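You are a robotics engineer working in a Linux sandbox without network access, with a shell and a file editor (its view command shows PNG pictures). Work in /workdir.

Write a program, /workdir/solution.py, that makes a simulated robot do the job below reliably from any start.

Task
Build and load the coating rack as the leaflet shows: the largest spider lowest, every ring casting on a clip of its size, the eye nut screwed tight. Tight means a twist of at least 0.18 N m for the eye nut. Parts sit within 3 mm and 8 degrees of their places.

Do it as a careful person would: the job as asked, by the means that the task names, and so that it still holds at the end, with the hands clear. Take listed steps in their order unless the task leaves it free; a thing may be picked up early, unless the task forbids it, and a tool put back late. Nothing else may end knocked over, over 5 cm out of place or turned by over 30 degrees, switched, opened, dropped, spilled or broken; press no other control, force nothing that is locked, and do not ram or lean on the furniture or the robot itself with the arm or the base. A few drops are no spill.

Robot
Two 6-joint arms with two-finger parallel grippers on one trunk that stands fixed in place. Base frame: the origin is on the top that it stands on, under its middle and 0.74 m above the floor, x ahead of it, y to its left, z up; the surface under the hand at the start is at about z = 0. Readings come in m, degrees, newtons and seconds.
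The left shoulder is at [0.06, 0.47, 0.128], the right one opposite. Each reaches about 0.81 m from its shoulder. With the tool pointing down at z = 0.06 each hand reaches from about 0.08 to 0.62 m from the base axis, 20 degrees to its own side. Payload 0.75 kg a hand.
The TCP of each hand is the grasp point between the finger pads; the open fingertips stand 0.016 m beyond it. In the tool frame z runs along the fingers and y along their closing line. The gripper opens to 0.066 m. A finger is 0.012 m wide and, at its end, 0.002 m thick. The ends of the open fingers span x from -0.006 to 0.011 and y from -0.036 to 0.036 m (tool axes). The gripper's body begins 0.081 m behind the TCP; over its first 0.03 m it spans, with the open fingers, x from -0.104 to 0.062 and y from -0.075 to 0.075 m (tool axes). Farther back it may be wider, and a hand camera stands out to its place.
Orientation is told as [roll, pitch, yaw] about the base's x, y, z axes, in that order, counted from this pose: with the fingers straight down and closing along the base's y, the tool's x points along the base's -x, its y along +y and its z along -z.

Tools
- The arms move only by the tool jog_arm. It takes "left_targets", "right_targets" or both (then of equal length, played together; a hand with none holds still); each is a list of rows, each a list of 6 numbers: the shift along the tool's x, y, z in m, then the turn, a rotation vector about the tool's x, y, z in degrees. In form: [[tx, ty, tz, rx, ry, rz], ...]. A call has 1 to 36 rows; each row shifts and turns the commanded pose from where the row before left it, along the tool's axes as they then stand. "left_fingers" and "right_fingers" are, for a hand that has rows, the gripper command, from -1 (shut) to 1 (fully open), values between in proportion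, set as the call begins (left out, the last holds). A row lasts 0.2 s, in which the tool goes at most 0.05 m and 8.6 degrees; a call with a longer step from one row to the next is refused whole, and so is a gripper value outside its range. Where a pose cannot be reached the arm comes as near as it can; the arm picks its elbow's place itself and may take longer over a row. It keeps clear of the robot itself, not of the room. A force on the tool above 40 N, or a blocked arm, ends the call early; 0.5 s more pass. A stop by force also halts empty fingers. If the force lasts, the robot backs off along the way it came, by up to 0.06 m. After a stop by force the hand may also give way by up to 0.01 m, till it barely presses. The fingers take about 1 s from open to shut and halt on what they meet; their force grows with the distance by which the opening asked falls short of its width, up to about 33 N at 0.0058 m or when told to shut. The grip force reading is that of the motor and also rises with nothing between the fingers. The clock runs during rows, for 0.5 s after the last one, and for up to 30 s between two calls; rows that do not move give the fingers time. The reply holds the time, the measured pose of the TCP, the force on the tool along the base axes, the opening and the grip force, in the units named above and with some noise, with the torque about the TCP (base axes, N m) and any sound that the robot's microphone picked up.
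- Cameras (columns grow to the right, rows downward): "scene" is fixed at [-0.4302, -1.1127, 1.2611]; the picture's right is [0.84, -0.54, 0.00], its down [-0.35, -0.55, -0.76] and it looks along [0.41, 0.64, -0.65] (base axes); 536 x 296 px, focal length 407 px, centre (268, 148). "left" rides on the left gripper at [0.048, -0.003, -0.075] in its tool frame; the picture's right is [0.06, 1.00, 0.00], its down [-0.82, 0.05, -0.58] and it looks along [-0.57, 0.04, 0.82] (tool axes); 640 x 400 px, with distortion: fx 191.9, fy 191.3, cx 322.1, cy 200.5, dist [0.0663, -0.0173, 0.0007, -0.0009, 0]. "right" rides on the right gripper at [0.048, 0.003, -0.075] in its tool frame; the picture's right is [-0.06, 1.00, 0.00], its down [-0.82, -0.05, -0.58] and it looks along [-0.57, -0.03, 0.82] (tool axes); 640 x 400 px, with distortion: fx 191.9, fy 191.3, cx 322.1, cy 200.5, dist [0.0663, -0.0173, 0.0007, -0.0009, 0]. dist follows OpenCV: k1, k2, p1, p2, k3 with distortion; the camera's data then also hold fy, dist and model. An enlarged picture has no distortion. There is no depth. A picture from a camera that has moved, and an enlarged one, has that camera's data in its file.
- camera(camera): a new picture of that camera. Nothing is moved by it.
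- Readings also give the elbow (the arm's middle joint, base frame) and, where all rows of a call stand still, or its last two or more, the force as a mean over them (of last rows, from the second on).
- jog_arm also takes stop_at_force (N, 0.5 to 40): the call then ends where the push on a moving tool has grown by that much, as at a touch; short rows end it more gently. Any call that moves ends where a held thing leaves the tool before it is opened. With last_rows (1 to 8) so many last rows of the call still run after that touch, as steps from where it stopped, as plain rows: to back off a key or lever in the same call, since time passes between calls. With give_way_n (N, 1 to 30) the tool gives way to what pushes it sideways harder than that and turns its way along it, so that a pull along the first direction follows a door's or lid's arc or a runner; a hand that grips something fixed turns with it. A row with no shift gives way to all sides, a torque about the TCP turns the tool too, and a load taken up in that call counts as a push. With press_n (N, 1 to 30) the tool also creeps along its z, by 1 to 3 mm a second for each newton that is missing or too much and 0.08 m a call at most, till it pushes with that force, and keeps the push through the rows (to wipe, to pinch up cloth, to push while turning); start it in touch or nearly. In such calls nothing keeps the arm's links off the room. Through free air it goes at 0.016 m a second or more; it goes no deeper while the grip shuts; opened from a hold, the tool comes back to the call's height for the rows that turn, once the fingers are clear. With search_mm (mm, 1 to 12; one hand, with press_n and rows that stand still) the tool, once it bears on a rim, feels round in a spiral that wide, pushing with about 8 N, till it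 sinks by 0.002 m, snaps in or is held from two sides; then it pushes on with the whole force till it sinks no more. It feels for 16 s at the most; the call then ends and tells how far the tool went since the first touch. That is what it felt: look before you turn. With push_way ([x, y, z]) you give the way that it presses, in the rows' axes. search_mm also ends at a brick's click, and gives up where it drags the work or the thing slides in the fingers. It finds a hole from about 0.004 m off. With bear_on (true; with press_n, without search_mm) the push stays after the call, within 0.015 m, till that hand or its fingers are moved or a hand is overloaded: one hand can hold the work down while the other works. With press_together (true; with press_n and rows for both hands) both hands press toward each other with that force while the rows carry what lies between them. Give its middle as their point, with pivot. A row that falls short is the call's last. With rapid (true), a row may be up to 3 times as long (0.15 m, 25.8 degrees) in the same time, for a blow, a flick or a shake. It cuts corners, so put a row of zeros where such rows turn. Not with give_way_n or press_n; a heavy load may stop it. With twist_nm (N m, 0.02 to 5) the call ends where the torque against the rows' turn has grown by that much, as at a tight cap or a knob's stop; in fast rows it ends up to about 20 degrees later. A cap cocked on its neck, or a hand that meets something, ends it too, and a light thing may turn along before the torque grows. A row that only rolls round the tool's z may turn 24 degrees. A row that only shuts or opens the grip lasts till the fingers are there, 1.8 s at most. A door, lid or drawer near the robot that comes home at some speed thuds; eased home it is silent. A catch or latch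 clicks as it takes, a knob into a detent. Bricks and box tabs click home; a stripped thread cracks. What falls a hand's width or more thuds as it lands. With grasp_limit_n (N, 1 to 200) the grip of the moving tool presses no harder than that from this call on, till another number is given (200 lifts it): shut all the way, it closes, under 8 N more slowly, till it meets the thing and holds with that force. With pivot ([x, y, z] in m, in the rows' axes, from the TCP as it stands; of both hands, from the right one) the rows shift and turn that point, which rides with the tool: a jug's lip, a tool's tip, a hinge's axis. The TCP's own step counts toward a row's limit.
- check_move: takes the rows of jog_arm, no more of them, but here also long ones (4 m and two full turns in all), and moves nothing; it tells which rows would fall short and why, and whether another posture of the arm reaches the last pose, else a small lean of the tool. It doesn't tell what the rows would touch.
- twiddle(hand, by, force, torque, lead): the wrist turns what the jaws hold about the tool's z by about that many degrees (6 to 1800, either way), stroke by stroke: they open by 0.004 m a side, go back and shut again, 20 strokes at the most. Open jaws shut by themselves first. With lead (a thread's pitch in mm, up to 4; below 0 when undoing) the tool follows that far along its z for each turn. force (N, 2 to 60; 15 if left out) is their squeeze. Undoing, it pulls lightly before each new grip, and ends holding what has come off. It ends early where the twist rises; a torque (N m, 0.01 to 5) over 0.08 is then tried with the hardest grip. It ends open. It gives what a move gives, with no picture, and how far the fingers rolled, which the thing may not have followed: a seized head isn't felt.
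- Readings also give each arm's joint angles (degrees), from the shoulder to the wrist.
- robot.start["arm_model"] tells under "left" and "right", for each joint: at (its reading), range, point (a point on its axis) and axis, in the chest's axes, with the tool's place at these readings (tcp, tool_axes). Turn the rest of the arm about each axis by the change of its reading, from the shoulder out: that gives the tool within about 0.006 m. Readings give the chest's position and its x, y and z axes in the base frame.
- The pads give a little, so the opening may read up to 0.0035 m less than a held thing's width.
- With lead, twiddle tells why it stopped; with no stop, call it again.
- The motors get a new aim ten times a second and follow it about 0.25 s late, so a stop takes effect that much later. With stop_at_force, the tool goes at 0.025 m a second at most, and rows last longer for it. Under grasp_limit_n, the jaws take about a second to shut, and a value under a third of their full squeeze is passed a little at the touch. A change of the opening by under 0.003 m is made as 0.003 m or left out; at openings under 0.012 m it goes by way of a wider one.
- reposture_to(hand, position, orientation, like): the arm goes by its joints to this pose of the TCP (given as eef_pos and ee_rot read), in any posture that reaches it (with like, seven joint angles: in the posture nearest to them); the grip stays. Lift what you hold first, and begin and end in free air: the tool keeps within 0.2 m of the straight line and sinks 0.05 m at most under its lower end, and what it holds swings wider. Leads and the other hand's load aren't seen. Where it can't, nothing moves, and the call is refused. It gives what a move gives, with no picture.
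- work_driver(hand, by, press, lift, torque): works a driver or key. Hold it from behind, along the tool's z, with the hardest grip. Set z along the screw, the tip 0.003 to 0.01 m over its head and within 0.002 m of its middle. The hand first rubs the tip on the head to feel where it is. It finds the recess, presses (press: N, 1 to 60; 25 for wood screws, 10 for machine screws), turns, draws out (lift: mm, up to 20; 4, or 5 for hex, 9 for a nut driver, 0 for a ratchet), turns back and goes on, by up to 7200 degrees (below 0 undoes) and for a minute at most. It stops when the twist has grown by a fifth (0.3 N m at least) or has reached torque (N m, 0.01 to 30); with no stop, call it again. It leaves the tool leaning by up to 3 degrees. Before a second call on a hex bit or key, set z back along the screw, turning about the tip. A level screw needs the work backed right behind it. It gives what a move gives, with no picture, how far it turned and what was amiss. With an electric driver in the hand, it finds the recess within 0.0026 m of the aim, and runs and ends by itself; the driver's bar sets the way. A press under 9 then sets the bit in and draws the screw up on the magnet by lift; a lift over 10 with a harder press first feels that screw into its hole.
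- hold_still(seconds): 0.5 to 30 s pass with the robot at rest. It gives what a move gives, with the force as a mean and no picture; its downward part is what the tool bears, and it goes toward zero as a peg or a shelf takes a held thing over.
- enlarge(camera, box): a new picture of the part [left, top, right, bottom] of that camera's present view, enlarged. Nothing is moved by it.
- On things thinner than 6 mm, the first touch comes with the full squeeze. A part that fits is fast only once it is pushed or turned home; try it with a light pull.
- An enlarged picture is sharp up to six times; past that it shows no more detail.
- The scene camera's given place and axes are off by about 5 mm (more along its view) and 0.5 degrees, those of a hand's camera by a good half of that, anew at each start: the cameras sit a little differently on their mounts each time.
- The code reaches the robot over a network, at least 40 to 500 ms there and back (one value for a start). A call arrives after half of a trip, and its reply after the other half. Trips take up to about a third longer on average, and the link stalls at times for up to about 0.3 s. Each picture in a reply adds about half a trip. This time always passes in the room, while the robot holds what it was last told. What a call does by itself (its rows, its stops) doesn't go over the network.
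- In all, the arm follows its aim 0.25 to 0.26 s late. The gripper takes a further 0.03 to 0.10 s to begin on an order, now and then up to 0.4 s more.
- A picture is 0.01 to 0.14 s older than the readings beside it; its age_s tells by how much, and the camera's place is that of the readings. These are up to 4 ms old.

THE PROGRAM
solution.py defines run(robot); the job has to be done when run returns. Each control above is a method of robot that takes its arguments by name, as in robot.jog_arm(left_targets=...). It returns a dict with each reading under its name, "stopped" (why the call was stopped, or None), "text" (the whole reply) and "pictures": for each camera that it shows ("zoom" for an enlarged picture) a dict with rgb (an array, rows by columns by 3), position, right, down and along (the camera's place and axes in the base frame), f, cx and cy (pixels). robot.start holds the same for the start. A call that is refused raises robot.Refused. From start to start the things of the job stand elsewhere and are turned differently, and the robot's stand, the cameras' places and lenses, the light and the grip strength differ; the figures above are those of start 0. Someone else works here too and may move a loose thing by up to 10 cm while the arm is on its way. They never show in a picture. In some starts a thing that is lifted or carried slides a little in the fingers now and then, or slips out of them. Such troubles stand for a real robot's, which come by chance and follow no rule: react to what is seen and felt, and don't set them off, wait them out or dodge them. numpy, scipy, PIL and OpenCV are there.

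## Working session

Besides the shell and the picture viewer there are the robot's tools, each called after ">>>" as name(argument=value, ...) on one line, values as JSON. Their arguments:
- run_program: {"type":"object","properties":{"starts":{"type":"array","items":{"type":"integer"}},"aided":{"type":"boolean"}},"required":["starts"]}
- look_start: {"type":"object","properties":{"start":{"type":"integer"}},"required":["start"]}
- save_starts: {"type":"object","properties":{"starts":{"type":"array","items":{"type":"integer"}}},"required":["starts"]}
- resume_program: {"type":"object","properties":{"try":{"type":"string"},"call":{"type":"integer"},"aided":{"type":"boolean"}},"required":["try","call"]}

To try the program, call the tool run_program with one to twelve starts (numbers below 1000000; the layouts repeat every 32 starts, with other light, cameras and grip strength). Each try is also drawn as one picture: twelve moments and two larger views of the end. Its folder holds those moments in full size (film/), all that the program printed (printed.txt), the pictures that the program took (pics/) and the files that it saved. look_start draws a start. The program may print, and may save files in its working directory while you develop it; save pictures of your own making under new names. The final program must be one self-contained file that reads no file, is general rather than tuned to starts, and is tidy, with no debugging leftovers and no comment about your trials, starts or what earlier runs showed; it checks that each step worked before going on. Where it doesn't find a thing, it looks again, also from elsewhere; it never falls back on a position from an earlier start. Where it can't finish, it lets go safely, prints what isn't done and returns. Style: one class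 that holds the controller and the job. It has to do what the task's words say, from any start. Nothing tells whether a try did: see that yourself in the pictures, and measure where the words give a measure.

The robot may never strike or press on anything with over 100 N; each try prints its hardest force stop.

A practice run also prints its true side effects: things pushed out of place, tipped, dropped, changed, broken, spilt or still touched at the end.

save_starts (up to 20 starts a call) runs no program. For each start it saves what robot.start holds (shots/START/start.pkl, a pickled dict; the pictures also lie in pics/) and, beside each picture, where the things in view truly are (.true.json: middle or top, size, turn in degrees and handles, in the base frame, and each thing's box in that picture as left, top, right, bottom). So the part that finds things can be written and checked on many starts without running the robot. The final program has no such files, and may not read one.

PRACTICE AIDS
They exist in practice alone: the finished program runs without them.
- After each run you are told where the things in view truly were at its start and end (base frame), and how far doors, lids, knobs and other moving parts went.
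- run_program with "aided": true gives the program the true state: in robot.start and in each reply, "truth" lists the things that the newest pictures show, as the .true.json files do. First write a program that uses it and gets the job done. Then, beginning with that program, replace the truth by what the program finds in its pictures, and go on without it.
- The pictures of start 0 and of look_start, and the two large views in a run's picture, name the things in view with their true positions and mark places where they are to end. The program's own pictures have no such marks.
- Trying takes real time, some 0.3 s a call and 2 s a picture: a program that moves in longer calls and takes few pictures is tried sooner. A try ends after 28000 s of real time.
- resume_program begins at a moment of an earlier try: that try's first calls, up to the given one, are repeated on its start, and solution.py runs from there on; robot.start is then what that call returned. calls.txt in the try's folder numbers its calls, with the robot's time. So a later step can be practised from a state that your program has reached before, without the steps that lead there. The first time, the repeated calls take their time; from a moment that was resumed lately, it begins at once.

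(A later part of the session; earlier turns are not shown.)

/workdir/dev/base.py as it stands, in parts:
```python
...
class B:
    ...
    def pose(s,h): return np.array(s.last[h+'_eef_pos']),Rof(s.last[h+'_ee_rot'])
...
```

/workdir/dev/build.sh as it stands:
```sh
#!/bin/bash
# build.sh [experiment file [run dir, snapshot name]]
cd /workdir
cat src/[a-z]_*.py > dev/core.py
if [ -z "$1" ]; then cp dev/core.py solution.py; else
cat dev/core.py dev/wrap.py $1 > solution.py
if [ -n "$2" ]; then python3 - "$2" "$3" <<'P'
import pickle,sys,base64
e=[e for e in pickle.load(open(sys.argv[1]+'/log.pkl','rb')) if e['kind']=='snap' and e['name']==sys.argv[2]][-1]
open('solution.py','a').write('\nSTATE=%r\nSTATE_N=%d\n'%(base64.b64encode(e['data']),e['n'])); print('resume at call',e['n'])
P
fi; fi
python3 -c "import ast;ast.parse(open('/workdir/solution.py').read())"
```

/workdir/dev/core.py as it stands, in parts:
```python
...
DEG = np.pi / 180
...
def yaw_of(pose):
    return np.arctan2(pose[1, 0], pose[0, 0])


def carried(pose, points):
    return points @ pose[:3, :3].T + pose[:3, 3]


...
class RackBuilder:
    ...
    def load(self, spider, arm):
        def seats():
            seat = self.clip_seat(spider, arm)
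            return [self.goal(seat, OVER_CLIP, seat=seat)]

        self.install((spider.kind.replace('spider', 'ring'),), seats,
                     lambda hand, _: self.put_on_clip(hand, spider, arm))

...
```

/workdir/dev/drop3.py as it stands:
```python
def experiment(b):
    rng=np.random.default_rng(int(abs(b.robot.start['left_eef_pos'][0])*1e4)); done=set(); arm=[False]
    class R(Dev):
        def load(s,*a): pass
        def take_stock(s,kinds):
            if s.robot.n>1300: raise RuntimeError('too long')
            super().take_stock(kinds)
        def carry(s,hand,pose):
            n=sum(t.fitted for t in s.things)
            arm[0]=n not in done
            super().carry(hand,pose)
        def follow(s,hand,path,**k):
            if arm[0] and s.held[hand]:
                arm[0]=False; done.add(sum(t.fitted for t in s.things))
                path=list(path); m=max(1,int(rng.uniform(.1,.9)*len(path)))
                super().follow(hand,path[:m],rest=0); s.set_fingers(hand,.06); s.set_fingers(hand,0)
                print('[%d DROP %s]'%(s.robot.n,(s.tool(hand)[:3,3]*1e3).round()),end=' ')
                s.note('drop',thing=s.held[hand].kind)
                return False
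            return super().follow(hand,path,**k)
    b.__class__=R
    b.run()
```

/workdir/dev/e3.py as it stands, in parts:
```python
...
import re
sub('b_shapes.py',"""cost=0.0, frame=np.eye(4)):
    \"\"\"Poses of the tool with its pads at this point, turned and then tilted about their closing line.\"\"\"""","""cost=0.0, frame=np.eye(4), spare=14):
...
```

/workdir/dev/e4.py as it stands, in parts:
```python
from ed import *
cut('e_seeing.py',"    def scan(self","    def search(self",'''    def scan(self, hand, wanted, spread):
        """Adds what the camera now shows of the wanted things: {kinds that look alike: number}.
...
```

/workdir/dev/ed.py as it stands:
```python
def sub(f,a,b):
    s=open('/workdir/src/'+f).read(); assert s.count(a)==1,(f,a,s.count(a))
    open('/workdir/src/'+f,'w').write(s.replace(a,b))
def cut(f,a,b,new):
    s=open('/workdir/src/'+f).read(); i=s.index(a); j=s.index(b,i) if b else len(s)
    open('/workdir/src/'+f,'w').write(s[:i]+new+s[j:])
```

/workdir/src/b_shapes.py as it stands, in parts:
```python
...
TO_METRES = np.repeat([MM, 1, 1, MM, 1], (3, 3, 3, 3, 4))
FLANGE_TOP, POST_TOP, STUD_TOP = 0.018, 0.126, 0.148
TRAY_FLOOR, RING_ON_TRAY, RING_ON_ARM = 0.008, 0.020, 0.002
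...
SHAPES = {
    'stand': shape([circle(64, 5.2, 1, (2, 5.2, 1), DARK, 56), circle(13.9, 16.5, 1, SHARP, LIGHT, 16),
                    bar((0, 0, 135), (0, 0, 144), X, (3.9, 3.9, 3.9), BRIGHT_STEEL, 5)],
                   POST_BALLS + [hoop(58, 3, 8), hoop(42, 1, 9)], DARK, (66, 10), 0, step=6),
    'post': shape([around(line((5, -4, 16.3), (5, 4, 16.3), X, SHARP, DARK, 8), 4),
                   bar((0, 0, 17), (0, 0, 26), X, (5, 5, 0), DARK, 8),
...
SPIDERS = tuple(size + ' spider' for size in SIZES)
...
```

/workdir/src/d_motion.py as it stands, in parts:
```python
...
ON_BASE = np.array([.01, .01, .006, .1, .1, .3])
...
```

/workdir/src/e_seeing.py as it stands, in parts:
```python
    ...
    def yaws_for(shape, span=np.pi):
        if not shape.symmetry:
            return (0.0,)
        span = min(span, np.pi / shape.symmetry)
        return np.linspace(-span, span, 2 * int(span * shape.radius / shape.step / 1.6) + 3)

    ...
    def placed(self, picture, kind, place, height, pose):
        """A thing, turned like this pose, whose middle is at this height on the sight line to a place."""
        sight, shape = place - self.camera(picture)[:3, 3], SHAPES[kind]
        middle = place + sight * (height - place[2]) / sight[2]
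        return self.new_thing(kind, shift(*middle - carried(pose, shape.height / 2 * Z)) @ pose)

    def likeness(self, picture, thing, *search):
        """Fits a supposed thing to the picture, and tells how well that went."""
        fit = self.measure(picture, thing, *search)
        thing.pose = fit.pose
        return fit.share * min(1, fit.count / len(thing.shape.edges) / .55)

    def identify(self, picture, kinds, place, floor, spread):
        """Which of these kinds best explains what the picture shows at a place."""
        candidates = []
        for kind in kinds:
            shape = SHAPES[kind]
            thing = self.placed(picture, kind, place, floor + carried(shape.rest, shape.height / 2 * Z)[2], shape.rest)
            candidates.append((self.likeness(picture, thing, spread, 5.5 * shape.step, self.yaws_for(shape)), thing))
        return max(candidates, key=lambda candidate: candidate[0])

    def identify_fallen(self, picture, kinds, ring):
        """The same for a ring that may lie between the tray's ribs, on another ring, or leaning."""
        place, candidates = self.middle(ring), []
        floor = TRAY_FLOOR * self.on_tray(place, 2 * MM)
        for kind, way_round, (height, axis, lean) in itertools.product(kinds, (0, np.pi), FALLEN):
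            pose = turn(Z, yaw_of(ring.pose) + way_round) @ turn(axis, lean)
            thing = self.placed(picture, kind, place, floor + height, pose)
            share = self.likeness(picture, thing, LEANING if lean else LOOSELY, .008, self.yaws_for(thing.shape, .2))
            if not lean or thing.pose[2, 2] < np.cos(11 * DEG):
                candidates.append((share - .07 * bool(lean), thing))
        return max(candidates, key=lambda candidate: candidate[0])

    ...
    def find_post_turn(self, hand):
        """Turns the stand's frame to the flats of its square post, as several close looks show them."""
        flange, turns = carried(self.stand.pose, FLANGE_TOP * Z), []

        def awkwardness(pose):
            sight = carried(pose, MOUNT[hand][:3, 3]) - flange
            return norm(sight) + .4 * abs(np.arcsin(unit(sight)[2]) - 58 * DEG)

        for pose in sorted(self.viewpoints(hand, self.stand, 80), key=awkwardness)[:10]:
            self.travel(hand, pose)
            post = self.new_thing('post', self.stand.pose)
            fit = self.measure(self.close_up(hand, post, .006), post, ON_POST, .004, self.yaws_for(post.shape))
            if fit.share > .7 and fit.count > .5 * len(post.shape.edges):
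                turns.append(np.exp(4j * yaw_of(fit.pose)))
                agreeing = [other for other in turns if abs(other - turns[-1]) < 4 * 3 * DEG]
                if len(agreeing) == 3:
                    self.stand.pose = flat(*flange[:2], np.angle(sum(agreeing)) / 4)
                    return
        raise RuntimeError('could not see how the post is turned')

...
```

```bash
cd /workdir; cat dev/t1.py dev/off.py dev/ed.py dev/mv.py; cat dev/c.py dev/tr.py
```

```text
from off import *
import time
ims=[]
for s,ns in ((2,(221,225,229,313)),(3,(119,123,125,131)),(5,(243,331,339,376))):
    b,P,L=builder(f'044_start{s}',None)
    b.things=[t for t in b.things if t.kind!='spacer' or t.fitted]
    for n in ns:
        p=picture(P[n]); t=[t for t in P[n]['truth'] if t['tilt']==90 and t['name']=='spacer'][0]
        pl=b.blobs(p,SHAPES['lying spacer'],0); d=norm(pl[:,:2]-t['centre'][:2],axis=1)
        un=[i for i in range(len(pl)) if not b.explained(p,pl[i],SPACERS)]
        out=[]
        for i in un[:6]:
            sh,th=b.identify(p,SPACERS,pl[i],0,LOOSELY); out.append((round(d[i]*1e3),th.kind[0],round(sh,2),round(yaw_of(th.pose)/DEG)))
        print(s,n,t['yaw'],out)
for s,ns in ((1,range(237,300)),(3,range(198,260)),(8,range(419,470))):
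    b,P,L=builder(f'044_start{s}',None); kind='small spider' if s==8 else 'large spider'
    b.things=[t for t in b.things if t.kind!=kind]
    for n in [n for n in ns if n in P and 'dist' in P[n]['pic']][:6]:
        p=picture(P[n]); t=[t for t in P[n]['truth'] if t['name']==kind]
        if not t: continue
        t=t[0]; pl=b.blobs(p,SHAPES['medium spider'],0)
        if not len(pl): continue
        d=norm(pl[:,:2]-t['centre'][:2],axis=1)
        un=[i for i in range(len(pl)) if not b.explained(p,pl[i],SPIDERS)]; out=[]
        for i in un[:6]:
            if d[i]>.03: continue
            sh,th=b.identify(p,SPIDERS,pl[i],0,LOOSELY); s2,t2=b.identify(p,(kind,),b.middle(th),.011,ON_BASE)
            out.append((un.index(i),round(d[i]*1e3),th.kind[0],round(sh,2),round(s2,2),(b.middle(t2)*1e3).round().tolist(),round(np.arccos(t2.pose[2,2])/DEG)))
        print(s,n,t['centre'],t['tilt'],round(d.min()*1e3),out)
"""offline helper: a builder restored from a run's snapshot"""
import sys,zlib; sys.path.insert(0,'/workdir/dev')
from v import *
from core import *
np.set_printoptions(precision=2,suppress=True,linewidth=170)
def tw(T): return to_twist(T)*[1e3,1e3,1e3,57.3,57.3,57.3]
def builder(run,name='found',cls=RackBuilder):
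    L=load(run); e=[e for e in L if e['kind']=='snap' and (name is None or e['name']==name)][-1]
    b=cls.__new__(cls); b.__dict__.update(pickle.loads(zlib.decompress(e['data'])))
    for t in b.things: t.shape=SHAPES[t.kind]
    return b,{e['n']:e for e in L if e['kind']=='pic'},L
def draw(pic,*fits,sc=.7,txt=''):
    im=cv2.resize(cv2.resize(pic['rgb'][:,:,::-1],(640,400)),None,fx=sc,fy=sc,interpolation=cv2.INTER_AREA)
    for f in fits:
        if f.count:
            for u,g in zip(f.outline.uv,f.good): cv2.circle(im,tuple(np.round((u*[640/pic['rgb'].shape[1],400/pic['rgb'].shape[0]]+.5)*sc-.5).astype(int).tolist()),1,(0,0,255) if g else (255,255,0),-1)
        txt+=' %.2f'%f.share
    cv2.putText(im,txt,(4,14),0,0.5,(255,0,255),1); return im
def sheet(ims,cols=4,out='/workdir/view/a.png'):
    ims=list(ims)
    while len(ims)%cols: ims.append(ims[0]*0)
    cv2.imwrite(out,np.vstack([np.hstack(ims[i:i+cols]) for i in range(0,len(ims),cols)]))
def sub(f,a,b):
    s=open('/workdir/src/'+f).read(); assert s.count(a)==1,(f,a,s.count(a))
    open('/workdir/src/'+f,'w').write(s.replace(a,b))
def cut(f,a,b,new):
    s=open('/workdir/src/'+f).read(); i=s.index(a); j=s.index(b,i) if b else len(s)
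    open('/workdir/src/'+f,'w').write(s[:i]+new+s[j:])
"""mv.py cols scale run:n,n run:a-b ... : pictures of several runs with their best fits"""
from v import *
cols,sc=int(sys.argv[1]),float(sys.argv[2]); ims=[]
for arg in sys.argv[3:]:
    run,spec=arg.split(':'); L=load(run); P={e['n']:e for e in L if e['kind']=='pic'}; F={}
    for e in L:
        if e['kind']=='fit': F.setdefault(e['n'],[]).append(e)
    ns=[]
    for part in spec.split(','):
        if '-' in part: a,b=map(int,part.split('-')); ns+=[n for n in P if a<=n<=b]
        else: ns.append(int(part))
    for n in ns:
        im=picture(P[n])['rgb'][:,:,::-1]; im=cv2.copyMakeBorder(im,0,max(0,400-im.shape[0]),0,max(0,640-im.shape[1]),0)[:400,:640]
        im=cv2.resize(im,None,fx=sc,fy=sc,interpolation=cv2.INTER_AREA if sc<1 else cv2.INTER_CUBIC); txt=run.split('start')[-1]+':'+str(n)
        for f in sorted(F.get(n,[]),key=lambda f:-f['count'])[:1]:
            if f['uv'] is None: continue
            txt+=' %s %.2f %d'%(f['what'],f['share'],f['count'])
            for u,g in zip(f['uv'].astype(float),f['good']): cv2.circle(im,tuple(np.round((u+.5)*sc-.5).astype(int).tolist()),1,(0,0,255) if g else (255,255,0),-1)
        cv2.putText(im,txt,(4,14),0,0.5,(255,0,255),1); ims.append(im)
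while len(ims)%cols: ims.append(ims[0]*0)
cv2.imwrite('/workdir/view/a.png',np.vstack([np.hstack(ims[i:i+cols]) for i in range(0,len(ims),cols)]))
"""c.py run a:b : the calls"""
from off import *
L=load(sys.argv[1]); a,b=map(int,sys.argv[2].split(':'))
for e in L:
    if not a<=e['n']<=b: continue
    if e['kind']=='call':
        h='left' if 'left_targets' in e['kw'] or e['kw'].get('hand')=='left' else 'right'; r=e['r']
        print(e['n'],e['name'][:3],h[0],len(e['kw'].get(h+'_targets',[])),{k:v for k,v in e['kw'].items() if 'targets' not in k and e['name']=='jog_arm'} or '','t%.0f'%r['time_s'],(np.array(r[h+'_eef_pos'])*1e3).round(1),r[h+'_ee_rot'],'F',r[h+'_wrist_force'],'T',r[h+'_torque'],'w',r[h+'_gripper_width'],r[h+'_finger_force'],(r['stopped'] or '')[:70])
    if e['kind']=='fit': print('    ',e['n'],e['what'],'%.2f'%e['share'],e['count'],'moved',tw(inv(e['before'])@e['pose']).round(1))
    if e['kind']=='settle': print('     settle',e['calls'],e['ok'],e['err'].round(1))
"""tr.py run a:b name : truth of a thing over the pictures"""
from off import *
L=load(sys.argv[1]); a,b=map(int,sys.argv[2].split(':')); last=None
for e in L:
    if e['kind']=='pic' and a<=e['n']<=b and e['truth']:
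        s=[(t['name'],t.get('centre'),t['yaw'],t['tilt']) for t in e['truth'] if any(k in t['name'] for k in sys.argv[3:])]
        if s!=last: print(e['n'],s)
        last=s
```

```bash
cd /workdir/dev; python3 - <<'P'
from ed import *
cut('e_seeing.py','    def identify(self','    def identify_fallen','''    def identify(self, picture, kinds, place, floor, spread):
        """Which of these kinds best explains what the picture shows at a place. Near the stand,
        a spider may also lie on the stand's base."""
        rests, candidates = [(floor, spread, 0)], []
        if kinds == SPIDERS and norm(place[:2] - self.stand.pose[:2, 3]) < .15:
            rests.append((BASE_TOP, ON_BASE, .05))
        for kind, (floor, spread, doubt) in itertools.product(kinds, rests):
            shape = SHAPES[kind]
            height = floor + carried(shape.rest, shape.height / 2 * Z)[2]
            thing = self.placed(picture, kind, place, height, shape.rest)
            share = self.likeness(picture, thing, spread, 5.5 * shape.step, self.yaws_for(shape))
            candidates.append((share - doubt, thing))
        return max(candidates, key=lambda candidate: candidate[0])

''')
sub('b_shapes.py','FLANGE_TOP, POST_TOP, STUD_TOP = 0.018, 0.126, 0.148','BASE_TOP, FLANGE_TOP, POST_TOP, STUD_TOP = 0.011, 0.018, 0.126, 0.148')
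P
./build.sh; cd /workdir/dev; python3 t1.py; python3 - <<'P'
import json,glob,numpy as np
d=[]
for f in sorted(glob.glob('/workdir/shots/*/pics/000_scene.true.json')):
    T=json.load(open(f)); T=T if isinstance(T,list) else T.get('things',T)
    try:
        st=[t for t in T if 'stand' in t['name'] or 'post' in t['name']][0]
        c=np.array(st.get('centre',st.get('top')))
        d.append(min(np.linalg.norm(np.array(t.get('centre',t.get('top')))[:2]-c[:2]) for t in T if 'spider' in t['name']))
    except Exception as e: print(f,e)
print(np.sort(d).round(3))
P
```

```text
2 221 144.0 [(2, 'l', np.float64(0.89), -37), (163, 's', np.float64(1.0), 0), (167, 'l', np.float64(0.55), -90), (213, 's', np.float64(0.28), 0), (163, 'l', np.float64(0.58), -86), (211, 'l', np.float64(0.66), 10)]
2 225 144.0 [(2, 'l', np.float64(0.97), -37), (163, 's', np.float64(1.0), 0), (163, 'l', np.float64(0.55), -85), (212, 's', np.float64(0.32), 0), (165, 'l', np.float64(0.5), -89), (212, 'l', np.float64(0.71), 8)]
2 229 144.0 [(0, 'l', np.float64(0.89), -37), (163, 's', np.float64(1.0), 0), (161, 'l', np.float64(0.5), -81), (166, 'l', np.float64(0.5), -79), (210, 'l', np.float64(0.32), -84), (211, 'l', np.float64(0.71), 12)]
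2 313 144.0 [(2, 'l', np.float64(0.87), -41), (161, 'l', np.float64(0.55), -81), (208, 'l', np.float64(0.32), -84), (167, 'l', np.float64(0.41), -78), (212, 'l', np.float64(0.66), 10), (228, 'l', np.float64(0.5), 10)]
3 119 25.0 [(4, 'l', np.float64(1.0), 24), (90, 's', np.float64(0.79), 0), (55, 's', np.float64(0.77), 0), (140, 'l', np.float64(0.41), -82), (162, 'l', np.float64(0.63), -72), (116, 'l', np.float64(0.66), -76)]
3 123 25.0 [(2, 'l', np.float64(0.87), 27), (90, 's', np.float64(0.92), 0), (55, 's', np.float64(0.94), 0), (140, 'l', np.float64(0.28), -82), (162, 'l', np.float64(0.63), -74), (118, 'l', np.float64(0.68), -78)]
3 125 25.0 [(4, 'l', np.float64(0.97), 24), (56, 's', np.float64(0.71), 0), (164, 's', np.float64(0.38), 0), (140, 'l', np.float64(0.41), -83), (112, 'l', np.float64(0.66), -75), (184, 'l', np.float64(0.5), 5)]
3 131 25.0 [(5, 'l', np.float64(0.82), 27), (57, 's', np.float64(0.52), 0), (91, 's', np.float64(0.63), 0), (139, 'l', np.float64(0.28), -83), (179, 'l', np.float64(0.63), 5), (240, 'l', np.float64(0.5), 14)]
5 243 -136.0 [(346, 'l', np.float64(0.13), -100), (200, 's', np.float64(0.81), 0), (7, 'l', np.float64(0.82), -31), (349, 'l', np.float64(0.25), -80), (295, 's', np.float64(0.24), 0), (262, 'l', np.float64(0.72), -47)]
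5 331 -136.0 [(7, 'l', np.float64(0.76), -28), (293, 'l', np.float64(0.28), 45), (294, 'l', np.float64(0.41), 94), (265, 'l', np.float64(0.25), 5), (306, 's', np.float64(0.1), 0), (299, 'l', np.float64(0.41), -75)]
5 339 -136.0 [(7, 'l', np.float64(0.68), -15), (298, 'l', np.float64(0.45), 87), (319, 'l', np.float64(0.39), -101), (344, 'l', np.float64(0.25), -86), (339, 'l', np.float64(0.36), -74), (265, 'l', np.float64(0.15), 8)]
5 376 -136.0 [(7, 'l', np.float64(0.71), -26), (298, 'l', np.float64(0.41), 87), (319, 's', np.float64(0.28), 0), (344, 'l', np.float64(0.18), -87), (341, 'l', np.float64(0.41), -74), (355, 'l', np.float64(0.28), 1)]
1 242 [0.324, 0.011, 0.022] 1 14 [(0, 14, 'l', np.float64(0.92), np.float64(0.97), [332.0, 13.0, 21.0], 1)]
1 244 [0.324, 0.011, 0.022] 1 15 [(0, 15, 'l', np.float64(0.92), np.float64(0.97), [333.0, 13.0, 21.0], 1)]
1 247 [0.324, 0.011, 0.022] 1 26 [(0, 26, 'm', np.float64(0.11), np.float64(0.83), [333.0, 13.0, 21.0], 1)]
1 250 [0.324, 0.011, 0.022] 1 26 [(0, 26, 'l', np.float64(0.91), np.float64(0.96), [335.0, 11.0, 21.0], 0)]
1 253 [0.324, 0.011, 0.022] 1 14 [(0, 14, 'l', np.float64(0.93), np.float64(0.98), [332.0, 13.0, 21.0], 1)]
1 255 [0.324, 0.011, 0.022] 1 15 [(2, 15, 'l', np.float64(0.93), np.float64(0.98), [332.0, 13.0, 22.0], 1), (3, 29, 's', np.float64(0.05), np.float64(0.99), [332.0, 13.0, 22.0], 1), (4, 26, 'm', np.float64(0.04), np.float64(0.05), [318.0, 5.0, 21.0], 1)]
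3 203 [0.336, 0.018, 0.022] 1 6 [(0, 6, 'l', np.float64(0.93), np.float64(0.98), [333.0, 21.0, 21.0], 1)]
3 207 [0.336, 0.018, 0.022] 1 10 [(0, 10, 'l', np.float64(0.92), np.float64(0.97), [332.0, 21.0, 21.0], 1)]
3 210 [0.336, 0.018, 0.022] 1 36 []
3 212 [0.336, 0.018, 0.022] 1 17 [(1, 17, 'l', np.float64(0.59), np.float64(0.65), [331.0, 24.0, 20.0], 1)]
3 214 [0.336, 0.018, 0.022] 1 192 []
3 216 [0.336, 0.018, 0.022] 1 6 [(0, 6, 'l', np.float64(0.86), np.float64(0.92), [332.0, 19.0, 21.0], 1)]
8 424 [0.264, 0.077, 0.018] 7 2 [(0, 2, 's', np.float64(0.84), np.float64(0.89), [265.0, 80.0, 18.0], 7)]
8 427 [0.264, 0.077, 0.018] 7 8 []
8 429 [0.264, 0.077, 0.018] 7 2 [(0, 2, 's', np.float64(0.83), np.float64(0.89), [265.0, 80.0, 20.0], 7)]
8 432 [0.264, 0.077, 0.018] 7 73 []
8 434 [0.264, 0.077, 0.018] 7 5 [(0, 5, 's', np.float64(0.84), np.float64(0.89), [266.0, 80.0, 18.0], 7)]
8 437 [0.264, 0.077, 0.018] 7 55 []
/workdir/shots/0/pics/000_scene.true.json list index out of range
/workdir/shots/1/pics/000_scene.true.json list index out of range
/workdir/shots/10/pics/000_scene.true.json list index out of range
/workdir/shots/11/pics/000_scene.true.json list index out of range
/workdir/shots/12/pics/000_scene.true.json list index out of range
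/workdir/shots/13/pics/000_scene.true.json list index out of range
/workdir/shots/14/pics/000_scene.true.json list index out of range
/workdir/shots/15/pics/000_scene.true.json list index out of range
/workdir/shots/16/pics/000_scene.true.json list index out of range
/workdir/shots/17/pics/000_scene.true.json list index out of range
/workdir/shots/18/pics/000_scene.true.json list index out of range
/workdir/shots/19/pics/000_scene.true.json list index out of range
/workdir/shots/2/pics/000_scene.true.json list index out of range
/workdir/shots/20/pics/000_scene.true.json list index out of range
/workdir/shots/21/pics/000_scene.true.json list index out of range
/workdir/shots/22/pics/000_scene.true.json list index out of range
/workdir/shots/23/pics/000_scene.true.json list index out of range
/workdir/shots/24/pics/000_scene.true.json list index out of range
/workdir/shots/25/pics/000_scene.true.json list index out of range
/workdir/shots/26/pics/000_scene.true.json list index out of range
/workdir/shots/27/pics/000_scene.true.json list index out of range
/workdir/shots/28/pics/000_scene.true.json list index out of range
/workdir/shots/29/pics/000_scene.true.json list index out of range
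/workdir/shots/3/pics/000_scene.true.json list index out of range
/workdir/shots/30/pics/000_scene.true.json list index out of range
/workdir/shots/31/pics/000_scene.true.json list index out of range
/workdir/shots/4/pics/000_scene.true.json list index out of range
/workdir/shots/5/pics/000_scene.true.json list index out of range
/workdir/shots/6/pics/000_scene.true.json list index out of range
/workdir/shots/7/pics/000_scene.true.json list index out of range
/workdir/shots/8/pics/000_scene.true.json list index out of range
/workdir/shots/9/pics/000_scene.true.json list index out of range
[]
```

```bash
cd /workdir; dev/build.sh dev/drop3.py
```

```text
(no output)
```

>>> run_program(starts=[1,2,3,4,5,8], aided=true)

```text
start 1: the program ran to its end; ended at 1662 s after 715 calls; force stops 0; side effects: none; picture: runs/045_start1/film.png
truly, at the start (base frame, m): spacer middle [0.601, -0.206, 0.008], turned -52.0 degrees; large spider middle [0.285, -0.175, 0.01], turned -45.0 degrees; large ring casting middle [0.21, 0.464, 0.023], turned 5.0 degrees; large ring casting middle [0.215, 0.398, 0.023], turned 5.0 degrees; large ring casting middle [0.221, 0.332, 0.023], turned 5.0 degrees; large ring casting middle [0.227, 0.266, 0.023], turned 5.0 degrees; spacer middle [0.426, -0.416, 0.008], turned 50.0 degrees; medium spider middle [0.267, -0.35, 0.01], turned -48.0 degrees; medium ring casting middle [0.287, 0.47, 0.023], turned 5.0 degrees; medium ring casting middle [0.293, 0.405, 0.023], turned 5.0 degrees; medium ring casting middle [0.299, 0.339, 0.023], turned 5.0 degrees; medium ring casting middle [0.305, 0.273, 0.023], turned 5.0 degrees; spacer middle [0.49, -0.434, 0.008], turned 146.0 degrees; small spider middle [0.445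, -0.155, 0.01], turned -45.0 degrees; small ring casting middle [0.355, 0.476, 0.023], turned 5.0 degrees; small ring casting middle [0.361, 0.41, 0.023], turned 5.0 degrees
truly, at the end (base frame, m): large spider middle [0.31, 0.06, 0.044], turned 90.0 degrees; large ring casting middle [0.21, 0.464, 0.023], turned 5.0 degrees; large ring casting middle [0.215, 0.398, 0.023], turned 5.0 degrees; large ring casting middle [0.221, 0.332, 0.023], turned 5.0 degrees; large ring casting middle [0.227, 0.266, 0.023], turned 5.0 degrees; spacer middle [0.34, 0.029, 0.02], turned 123.0 degrees; medium spider middle [0.31, 0.06, 0.08], turned 136.0 degrees; medium ring casting middle [0.287, 0.47, 0.023], turned 5.0 degrees; medium ring casting middle [0.293, 0.405, 0.023], turned 5.0 degrees; medium ring casting middle [0.299, 0.339, 0.023], turned 5.0 degrees; medium ring casting middle [0.305, 0.273, 0.023], turned 5.0 degrees; spacer middle [0.31, 0.06, 0.026], turned 126.0 degrees; small spider middle [0.445, -0.155, 0.01], turned -45.0 degrees; small ring casting middle [0.355, 0.476, 0.023], turned 5.0 degrees; small ring casting middle [0.361, 0.41, 0.023], turned 5.0 degrees; small ring casting middle [0.367, 0.345, 0.023], turned 5.0 degrees
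Trying again: could not see how the post is turned.
S Trying again: the spacer is not where it was.
 [137 put away]
S [154 DROP [337.  22. 213.]] Trying again: the right arm was stopped on its way.
 [154 put away]
While looking: could not find every spacer or lying spacer.
S LS [252 DROP [307.  15. 203.]] Trying again: the right arm was stopped on its way.
 [252 put away]
While looking: could not find every spacer or lying spacer.
LS S [359 DROP [ 594. -208.  174.]] Trying again: the right arm was stopped on its way.
 [359 put away]
While looking: could not find every spacer or lying spacer.
LS> S MS [478 DROP [ 282. -349.  174.]] Trying again: the right arm was stopped on its way.
 [478 put away]
While looking: could not find every spacer or lying spacer.
MS While looking: could not find every spacer or lying spacer.
While looking: could not find every spacer or lying spacer.
While looking: could not find every spacer or lying spacer.
Stopping: no further spacer is to be found.
Not done: 1 x spacer not fitted, 1 x collar not fitted, 1 x small spider not fitted, 4 x large ring not fitted, 4 x medium ring not fitted, 4 x small ring not fitted, eye nut not tight.
cpu 126 calls 715

start 2: the program ran to its end; ended at 1633 s after 724 calls; force stops 0; side effects: none; picture: runs/045_start2/film.png
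truly, at the start (base frame, m): spacer middle [0.437, -0.401, 0.008], turned -100.0 degrees; large spider middle [0.285, -0.275, 0.01], turned -45.0 degrees; large ring casting middle [0.218, 0.099, 0.023], turned 31.0 degrees; spacer middle [0.465, -0.447, 0.008], turned -64.0 degrees; medium spider middle [0.26, -0.487, 0.01], turned -59.0 degrees; medium ring casting middle [0.217, 0.253, 0.023], turned 31.0 degrees; medium ring casting middle [0.251, 0.196, 0.023], turned 31.0 degrees; medium ring casting middle [0.285, 0.139, 0.023], turned 31.0 degrees; spacer middle [0.427, -0.547, 0.008], turned -128.0 degrees; small spider middle [0.444, -0.255, 0.01], turned -45.0 degrees; small ring casting middle [0.241, 0.344, 0.023], turned 31.0 degrees; small ring casting middle [0.275, 0.287, 0.023], turned 31.0 degrees; small ring casting middle [0.31, 0.231, 0.023], turned 31.0 degrees; small ring casting middle [0.344, 0.174, 0.023], turned 31.0 degrees; brass collar middle [0.582, -0.282, 0.005], turned -172.0 degrees; eye nut middle [0.494, -0.531, 0.008], turned 85.0 degrees
truly, at the end (base frame, m): spacer middle [0.307, -0.043, 0.062], turned -172.0 degrees; large spider middle [0.307, -0.042, 0.044], turned 86.0 degrees; large ring casting middle [0.116, 0.269, 0.023], turned 31.0 degrees; large ring casting middle [0.15, 0.213, 0.023], turned 31.0 degrees; large ring casting middle [0.184, 0.156, 0.023], turned 31.0 degrees; large ring casting middle [0.218, 0.099, 0.023], turned 31.0 degrees; spacer middle [0.308, -0.042, 0.026], turned -68.0 degrees; medium spider middle [0.307, -0.043, 0.08], turned -49.0 degrees; medium ring casting middle [0.183, 0.309, 0.023], turned 31.0 degrees; medium ring casting middle [0.217, 0.253, 0.023], turned 31.0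 degrees; medium ring casting middle [0.251, 0.196, 0.023], turned 31.0 degrees; medium ring casting middle [0.285, 0.139, 0.023], turned 31.0 degrees; spacer middle [0.307, -0.043, 0.098], turned 37.0 degrees; small spider middle [0.307, -0.043, 0.116], turned -4.0 degrees; small ring casting middle [0.241, 0.344, 0.023], turned 31.0 degrees; small ring casting middle [0.275, 0.287, 0.023], turned 31.0 degrees
S [112 DROP [ 464. -308.  212.]] Trying again: the right arm was stopped on its way.
 [112 put away]
S LS [163 DROP [ 287. -271.  133.]] Trying again: the right arm was stopped on its way.
 [163 put away]
LS S [216 DROP [ 435. -274.  211.]] Trying again: the right arm was stopped on its way.
 [216 put away]
S MS [264 DROP [ 264. -486.  155.]] Trying again: the right arm was stopped on its way.
 [264 put away]
MS LS> [311 DROP [ 408. -274.   74.]] Trying again: the right arm was stopped on its way.
 [311 put away]
LS> Trying again: the lying spacer is not where it was.
 [326 put away]
LS> LS> S SS [406 DROP [ 432. -223.  211.]] Trying again: the right arm was stopped on its way.
 [406 put away]
SS C [455 DROP [338. -54. 205.]] Trying again: the right arm was stopped on its way.
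 [455 put away]
C LN> Trying again: the fingers do not get down round the lying nut.
 [503 put away]
LN> Trying again: the fingers do not get down round the lying nut.
 [510 put away]
LN> [523 DROP [ 471. -352.   70.]] Trying again: the right arm was stopped on its way.
 [523 put away]
LN> N ||||||20 24 25 25 26 29 27 31 base 0.04
Not done: 4 x large ring not fitted, 4 x medium ring not fitted, 4 x small ring not fitted.
cpu 190 calls 724

start 3: the program ran to its end; ended at 1271 s after 570 calls; force stops 0; side effects: none; picture: runs/045_start3/film.png
truly, at the start (base frame, m): spacer middle [0.473, -0.285, 0.008], turned -92.0 degrees; large spider middle [0.285, -0.175, 0.01], turned -45.0 degrees; large ring casting middle [0.231, 0.406, 0.023], turned 11.0 degrees; large ring casting middle [0.244, 0.342, 0.023], turned 11.0 degrees; large ring casting middle [0.257, 0.277, 0.023], turned 11.0 degrees; large ring casting middle [0.27, 0.212, 0.023], turned 11.0 degrees; spacer middle [0.462, -0.329, 0.008], turned 169.0 degrees; medium spider middle [0.27, -0.345, 0.01], turned -45.0 degrees; medium ring casting middle [0.308, 0.421, 0.023], turned 11.0 degrees; medium ring casting middle [0.321, 0.357, 0.023], turned 11.0 degrees; medium ring casting middle [0.334, 0.292, 0.023], turned 11.0 degrees; medium ring casting middle [0.347, 0.227, 0.023], turned 11.0 degrees; spacer middle [0.445, -0.414, 0.008], turned 60.0 degrees; small spider middle [0.445, -0.155, 0.01], turned -45.0 degrees; small ring casting middle [0.375, 0.435, 0.023], turned 11.0 degrees; small ring casting middle [0.388, 0.37, 0.023], turned 11.0 degrees
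truly, at the end (base frame, m): large spider middle [0.31, 0.06, 0.044], turned 89.0 degrees; large ring casting middle [0.231, 0.406, 0.023], turned 11.0 degrees; large ring casting middle [0.244, 0.342, 0.023], turned 11.0 degrees; large ring casting middle [0.257, 0.277, 0.023], turned 11.0 degrees; large ring casting middle [0.27, 0.212, 0.023], turned 11.0 degrees; spacer middle [0.739, -0.302, 0.011], turned 144.0 degrees; medium spider middle [0.31, 0.06, 0.08], turned -46.0 degrees; medium ring casting middle [0.308, 0.421, 0.023], turned 11.0 degrees; medium ring casting middle [0.321, 0.357, 0.023], turned 11.0 degrees; medium ring casting middle [0.334, 0.292, 0.023], turned 11.0 degrees; medium ring casting middle [0.347, 0.227, 0.023], turned 11.0 degrees; spacer middle [0.31, 0.06, 0.026], turned -22.0 degrees; small spider middle [0.445, -0.155, 0.01], turned -45.0 degrees; small ring casting middle [0.375, 0.435, 0.023], turned 11.0 degrees; small ring casting middle [0.388, 0.37, 0.023], turned 11.0 degrees; small ring casting middle [0.4, 0.305, 0.023], turned 11.0 degrees
S [112 DROP [ 452. -374.  195.]] Trying again: the right arm was stopped on its way.
 [112 put away]
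S LS [162 DROP [293.  -9. 202.]] Trying again: the right arm was stopped on its way.
 [162 put away]
LS S [222 DROP [ 461. -263.  203.]] Trying again: the right arm was stopped on its way.
 [222 put away]
While looking: could not find every spacer or lying spacer.
S MS [328 DROP [ 325. -258.  206.]] Trying again: the right arm was stopped on its way.
 [328 put away]
While looking: could not find every spacer or lying spacer.
MS While looking: could not find every spacer or lying spacer.
While looking: could not find every spacer or lying spacer.
While looking: could not find every spacer or lying spacer.
Stopping: no further spacer is to be found.
Not done: 1 x spacer not fitted, 1 x collar not fitted, 1 x small spider not fitted, 4 x large ring not fitted, 4 x medium ring not fitted, 4 x small ring not fitted, eye nut not tight.
cpu 89 calls 570

start 4: the program ran to its end; ended at 881 s after 461 calls; force stops 0; side effects: none; picture: runs/045_start4/film.png
truly, at the start (base frame, m): spacer middle [0.437, -0.488, 0.008], turned -90.0 degrees; large spider middle [0.285, -0.375, 0.01], turned -45.0 degrees; large ring casting middle [0.132, 0.214, 0.023], turned 28.0 degrees; large ring casting middle [0.163, 0.156, 0.023], turned 28.0 degrees; large ring casting middle [0.193, 0.097, 0.023], turned 28.0 degrees; large ring casting middle [0.224, 0.039, 0.023], turned 28.0 degrees; spacer middle [0.439, -0.538, 0.008], turned -79.0 degrees; medium spider middle [0.27, -0.545, 0.01], turned -45.0 degrees; medium ring casting middle [0.201, 0.25, 0.023], turned 28.0 degrees; medium ring casting middle [0.232, 0.192, 0.023], turned 28.0 degrees; medium ring casting middle [0.263, 0.133, 0.023], turned 28.0 degrees; medium ring casting middle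 [0.293, 0.075, 0.023], turned 28.0 degrees; spacer middle [0.472, -0.61, 0.008], turned 11.0 degrees; small spider middle [0.475, -0.352, 0.01], turned -43.0 degrees; small ring casting middle [0.261, 0.282, 0.023], turned 28.0 degrees; small ring casting middle [0.292, 0.223, 0.023], turned 28.0 degrees
truly, at the end (base frame, m): spacer middle [0.675, -0.198, 0.011], turned -153.0 degrees; large spider middle [0.31, -0.14, 0.044], turned -91.0 degrees; large ring casting middle [0.132, 0.214, 0.023], turned 28.0 degrees; large ring casting middle [0.163, 0.156, 0.023], turned 28.0 degrees; large ring casting middle [0.193, 0.097, 0.023], turned 28.0 degrees; large ring casting middle [0.224, 0.039, 0.023], turned 28.0 degrees; spacer middle [0.309, -0.14, 0.026], turned -16.0 degrees; medium spider middle [0.31, -0.14, 0.08], turned 134.0 degrees; medium ring casting middle [0.201, 0.25, 0.023], turned 28.0 degrees; medium ring casting middle [0.232, 0.192, 0.023], turned 28.0 degrees; medium ring casting middle [0.263, 0.133, 0.023], turned 28.0 degrees; medium ring casting middle [0.293, 0.075, 0.023], turned 28.0 degrees; spacer middle [0.31, -0.14, 0.062], turned -34.0 degrees; small spider middle [0.475, -0.352, 0.01], turned -43.0 degrees; small ring casting middle [0.261, 0.282, 0.023], turned 28.0 degrees; small ring casting middle [0.292, 0.223, 0.023], turned 28.0 degrees
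S [112 DROP [ 473. -599.  157.]] Trying again: the right arm was stopped on its way.
 [112 put away]
S LS [159 DROP [ 291. -370.  193.]] Trying again: the right arm was stopped on its way.
 [159 put away]
LS S [207 DROP [ 392. -242.  209.]] Trying again: the right arm was stopped on its way.
 [207 put away]
S 242 aside:spacer [257 DROP [ 382. -310.   71.]] Trying again: the right arm was stopped on its way.
 [257 put away]
MS S [307 DROP [ 381. -284.  211.]] Trying again: the right arm was stopped on its way.
 [307 put away]
While looking: could not find every spacer or lying spacer.
While looking: could not find every spacer or lying spacer.
While looking: could not find every spacer or lying spacer.
Stopping: no further spacer is to be found.
Not done: 1 x spacer not fitted, 1 x collar not fitted, 1 x small spider not fitted, 4 x large ring not fitted, 4 x medium ring not fitted, 4 x small ring not fitted, eye nut not tight.
cpu 104 calls 461

start 5: the program ran to its end; ended at 789 s after 354 calls; force stops 0; side effects: none; picture: runs/045_start5/film.png
truly, at the start (base frame, m): spacer middle [0.438, -0.493, 0.008], turned 179.0 degrees; large spider middle [0.285, -0.275, 0.01], turned -45.0 degrees; large ring casting middle [0.174, 0.282, 0.023], turned 13.0 degrees; large ring casting middle [0.189, 0.218, 0.023], turned 13.0 degrees; large ring casting middle [0.204, 0.154, 0.023], turned 13.0 degrees; large ring casting middle [0.219, 0.09, 0.023], turned 13.0 degrees; spacer middle [0.464, -0.376, 0.008], turned -87.0 degrees; medium spider middle [0.27, -0.445, 0.01], turned -45.0 degrees; medium ring casting middle [0.25, 0.3, 0.023], turned 13.0 degrees; medium ring casting middle [0.265, 0.236, 0.023], turned 13.0 degrees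; medium ring casting middle [0.28, 0.172, 0.023], turned 13.0 degrees; medium ring casting middle [0.295, 0.107, 0.023], turned 13.0 degrees; spacer middle [0.453, -0.55, 0.008], turned 163.0 degrees; small spider middle [0.521, -0.242, 0.01], turned -38.0 degrees; small ring casting middle [0.316, 0.315, 0.023], turned 13.0 degrees; small ring casting middle [0.331, 0.251, 0.023], turned 13.0 degrees
truly, at the end (base frame, m): spacer middle [0.31, -0.041, 0.026], turned 55.0 degrees; large spider middle [0.31, -0.04, 0.044], turned -90.0 degrees; large ring casting middle [0.174, 0.282, 0.023], turned 13.0 degrees; large ring casting middle [0.189, 0.218, 0.023], turned 13.0 degrees; large ring casting middle [0.204, 0.154, 0.023], turned 13.0 degrees; large ring casting middle [0.219, 0.09, 0.023], turned 13.0 degrees; spacer middle [0.31, -0.04, 0.062], turned 29.0 degrees; medium spider middle [0.31, -0.04, 0.08], turned -135.0 degrees; medium ring casting middle [0.25, 0.3, 0.023], turned 13.0 degrees; medium ring casting middle [0.265, 0.236, 0.023], turned 13.0 degrees; medium ring casting middle [0.28, 0.172, 0.023], turned 13.0 degrees; medium ring casting middle [0.394, 0.306, 0.003], turned 121.0 degrees; spacer middle [0.344, -0.115, 0.011], turned -36.0 degrees; small spider middle [0.521, -0.242, 0.01], turned -38.0 degrees; small ring casting middle [0.316, 0.315, 0.023], turned 13.0 degrees; small ring casting middle [0.331, 0.251, 0.023], turned 13.0 degrees
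S [112 DROP [ 465. -417.  180.]] Trying again: the right arm was stopped on its way.
 [112 put away]
S LS [167 DROP [ 295. -258.  210.]] Trying again: the right arm was stopped on its way.
 [167 put away]
LS S [215 DROP [ 394. -186.  213.]] Trying again: the right arm was stopped on its way.
 [215 put away]
S 249 aside:medium ring [265 DROP [388. 298.  67.]] Trying again: the left arm was stopped on its way.
 [265 put away]
MS Looking again: no hand can bring the spacer from where it was seen.
Looking again: no hand can bring the spacer from where it was seen.
Looking again: no hand can bring the spacer from where it was seen.
Looking again: no hand can bring the spacer from where it was seen.
Looking again: no hand can bring the spacer from where it was seen.
Looking again: no hand can bring the spacer from where it was seen.
Looking again: no hand can bring the spacer from where it was seen.
Looking again: no hand can bring the spacer from where it was seen.
Looking again: no hand can bring the spacer from where it was seen.
Looking again: no hand can bring the spacer from where it was seen.
Looking again: no hand can bring the spacer from where it was seen.
Looking again: no hand can bring the spacer from where it was seen.
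Looking again: no hand can bring the spacer from where it was seen.
Looking again: no hand can bring the spacer from where it was seen.
Stopping: the spacer would not go to its place.
Not done: 1 x spacer not fitted, 1 x collar not fitted, 1 x small spider not fitted, 4 x large ring not fitted, 4 x medium ring not fitted, 4 x small ring not fitted, eye nut not tight.
cpu 185 calls 354

start 8: the program ran to its end; ended at 1458 s after 647 calls; force stops 0; side effects: none; picture: runs/045_start8/film.png
truly, at the start (base frame, m): spacer middle [0.579, -0.157, 0.008], turned -27.0 degrees; large spider middle [0.285, -0.075, 0.01], turned -45.0 degrees; large ring casting middle [0.217, 0.588, 0.023], turned 0.0 degrees; large ring casting middle [0.218, 0.522, 0.023], turned 0.0 degrees; large ring casting middle [0.218, 0.456, 0.023], turned 0.0 degrees; large ring casting middle [0.218, 0.39, 0.023], turned 0.0 degrees; spacer middle [0.333, -0.424, 0.008], turned -164.0 degrees; medium spider middle [0.23, -0.271, 0.01], turned -49.0 degrees; medium ring casting middle [0.295, 0.588, 0.023], turned 0.0 degrees; medium ring casting middle [0.296, 0.522, 0.023], turned 0.0 degrees; medium ring casting middle [0.296, 0.456, 0.023], turned 0.0 degrees; medium ring casting middle [0.296, 0.39, 0.023], turned 0.0 degrees; spacer middle [0.479, -0.312, 0.008], turned -78.0 degrees; small spider middle [0.445, -0.055, 0.01], turned -45.0 degrees; small ring casting middle [0.363, 0.588, 0.023], turned 0.0 degrees; small ring casting middle [0.364, 0.522, 0.023], turned 0.0 degrees
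truly, at the end (base frame, m): large spider middle [0.31, 0.162, 0.044], turned -90.0 degrees; large ring casting middle [0.217, 0.588, 0.023], turned 0.0 degrees; large ring casting middle [0.218, 0.522, 0.023], turned 0.0 degrees; large ring casting middle [0.218, 0.456, 0.023], turned 0.0 degrees; large ring casting middle [0.218, 0.39, 0.023], turned 0.0 degrees; medium spider middle [0.31, 0.161, 0.08], turned -135.0 degrees; medium ring casting middle [0.295, 0.588, 0.023], turned 0.0 degrees; medium ring casting middle [0.296, 0.522, 0.023], turned 0.0 degrees; medium ring casting middle [0.296, 0.456, 0.023], turned 0.0 degrees; medium ring casting middle [0.296, 0.39, 0.023], turned 0.0 degrees; small spider middle [0.31, 0.161, 0.116], turned 89.0 degrees; small ring casting middle [0.363, 0.588, 0.023], turned 0.0 degrees; small ring casting middle [0.364, 0.522, 0.023], turned 0.0 degrees; small ring casting middle [0.364, 0.456, 0.023], turned 0.0 degrees; small ring casting middle [0.364, 0.39, 0.023], turned 0.0 degrees; brass collar middle [0.352, 0.056, 0.013], turned -13.0 degrees
S> [116 DROP [ 290. -109.   70.]] Trying again: the right arm was stopped on its way.
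 [116 put away]
S> S LS [181 DROP [294. -52. 248.]] Trying again: the left arm was stopped on its way.
 [181 put away]
LS S [233 DROP [332. 129. 209.]] Trying again: the left arm was stopped on its way.
 [233 put away]
S> Trying again: the spacer is not where it was.
 [245 put away]
S> S MS> [317 DROP [219. -97.  74.]] Trying again: the right arm was stopped on its way.
 [317 put away]
MS LS> [364 DROP [231.   4.  73.]] Trying again: the left arm was stopped on its way.
 [364 put away]
LS> S SS [434 DROP [371.  41. 214.]] Trying again: the left arm was stopped on its way.
 [434 put away]
SS C> [480 DROP [ 423. -134.   71.]] Trying again: the right arm was stopped on its way.
 [480 put away]
C> C   # 511 jog_arm STOPPED stopped in row 8 (left hand): the held thing left the tool; the commanded pose is now the measured one []
Trying again: the collar is not in the fingers.
 [511 put away]
C   # 531 jog_arm STOPPED stopped in row 8 (left hand): the held thing left the tool; the commanded pose is now the measured one []
Trying again: the left arm was stopped on its way.
 [531 put away]
While looking: could not find every collar.
While looking: could not find every collar.
While looking: could not find every collar.
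Stopping: no further collar is to be found.
Not done: 1 x collar not fitted, 4 x large ring not fitted, 4 x medium ring not fitted, 4 x small ring not fitted, eye nut not tight.
cpu 149 calls 647
```

```bash
cd /workdir/dev; python3 - <<'P'
from off import *
import glob
for run in sorted(glob.glob('/workdir/runs/04[0-5]_start*')):
    try: L=load(run.split('/')[-1])
    except Exception as e: continue
    f=[e for e in L if e['kind']=='fit' and e['what']=='post']
    if len(f)>3: print(run.split('/')[-1],[(e['n'],round(e['share'],2),e['count'],round((yaw_of(e['pose'])/DEG+45)%90-45)) for e in f])
print(len(SHAPES['post'].edges))
P
```

```text
040_start17 [(82, np.float64(0.9), 52, -1), (84, np.float64(0.9), 55, 6), (86, np.float64(0.9), 52, -3), (88, np.float64(0.91), 52, -2)]
042_start44 [(83, np.float64(0.9), 52, -1), (85, np.float64(0.98), 60, 5), (87, np.float64(0.88), 51, 1), (89, np.float64(0.91), 52, 0)]
044_start1 [(80, np.float64(0.98), 59, -2), (83, np.float64(0.91), 52, 2), (86, np.float64(0.9), 52, 2), (88, np.float64(0.9), 52, 1), (90, np.float64(0.93), 52, 2), (92, np.float64(0.9), 52, 0), (94, np.float64(0.91), 52, 0), (96, np.float64(0.91), 53, 1), (98, np.float64(0.9), 52, 0), (100, np.float64(0.9), 52, 0), (102, np.float64(0.91), 53, 1), (104, np.float64(0.97), 59, 6), (106, np.float64(0.91), 52, 1), (108, np.float64(0.88), 52, 1)]
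044_start5 [(82, np.float64(0.95), 57, -3), (84, np.float64(0.91), 53, 0), (86, np.float64(0.9), 52, 0), (88, np.float64(0.9), 53, -1), (90, np.float64(0.95), 55, -2), (92, np.float64(0.88), 52, 0), (94, np.float64(0.9), 52, -1), (96, np.float64(0.9), 52, -1), (99, np.float64(0.88), 50, 0), (101, np.float64(0.9), 52, -1), (104, np.float64(0.9), 52, -1), (106, np.float64(0.9), 52, 0), (109, np.float64(0.91), 53, -1)]
045_start1 [(80, np.float64(0.98), 59, -2), (83, np.float64(0.9), 52, 2), (86, np.float64(0.9), 52, 2), (88, np.float64(0.91), 52, 1), (90, np.float64(0.91), 52, 2), (92, np.float64(0.9), 52, 0), (94, np.float64(0.91), 52, 0), (96, np.float64(0.91), 53, 1), (98, np.float64(0.91), 53, 0), (100, np.float64(0.88), 52, 0), (102, np.float64(0.91), 53, 1), (104, np.float64(1.0), 60, 5), (106, np.float64(0.9), 52, 1), (108, np.float64(0.91), 52, 0)]
72
```

```bash
cd /workdir/dev; python3 - <<'P'
from ed import *
sub('e_seeing.py','if len(agreeing) == 3:','if len(agreeing) >= 3:')
P
cd /workdir; cp -r src dev/src_ctx9; dev/build.sh dev/full.py
```

```text
(no output)
```

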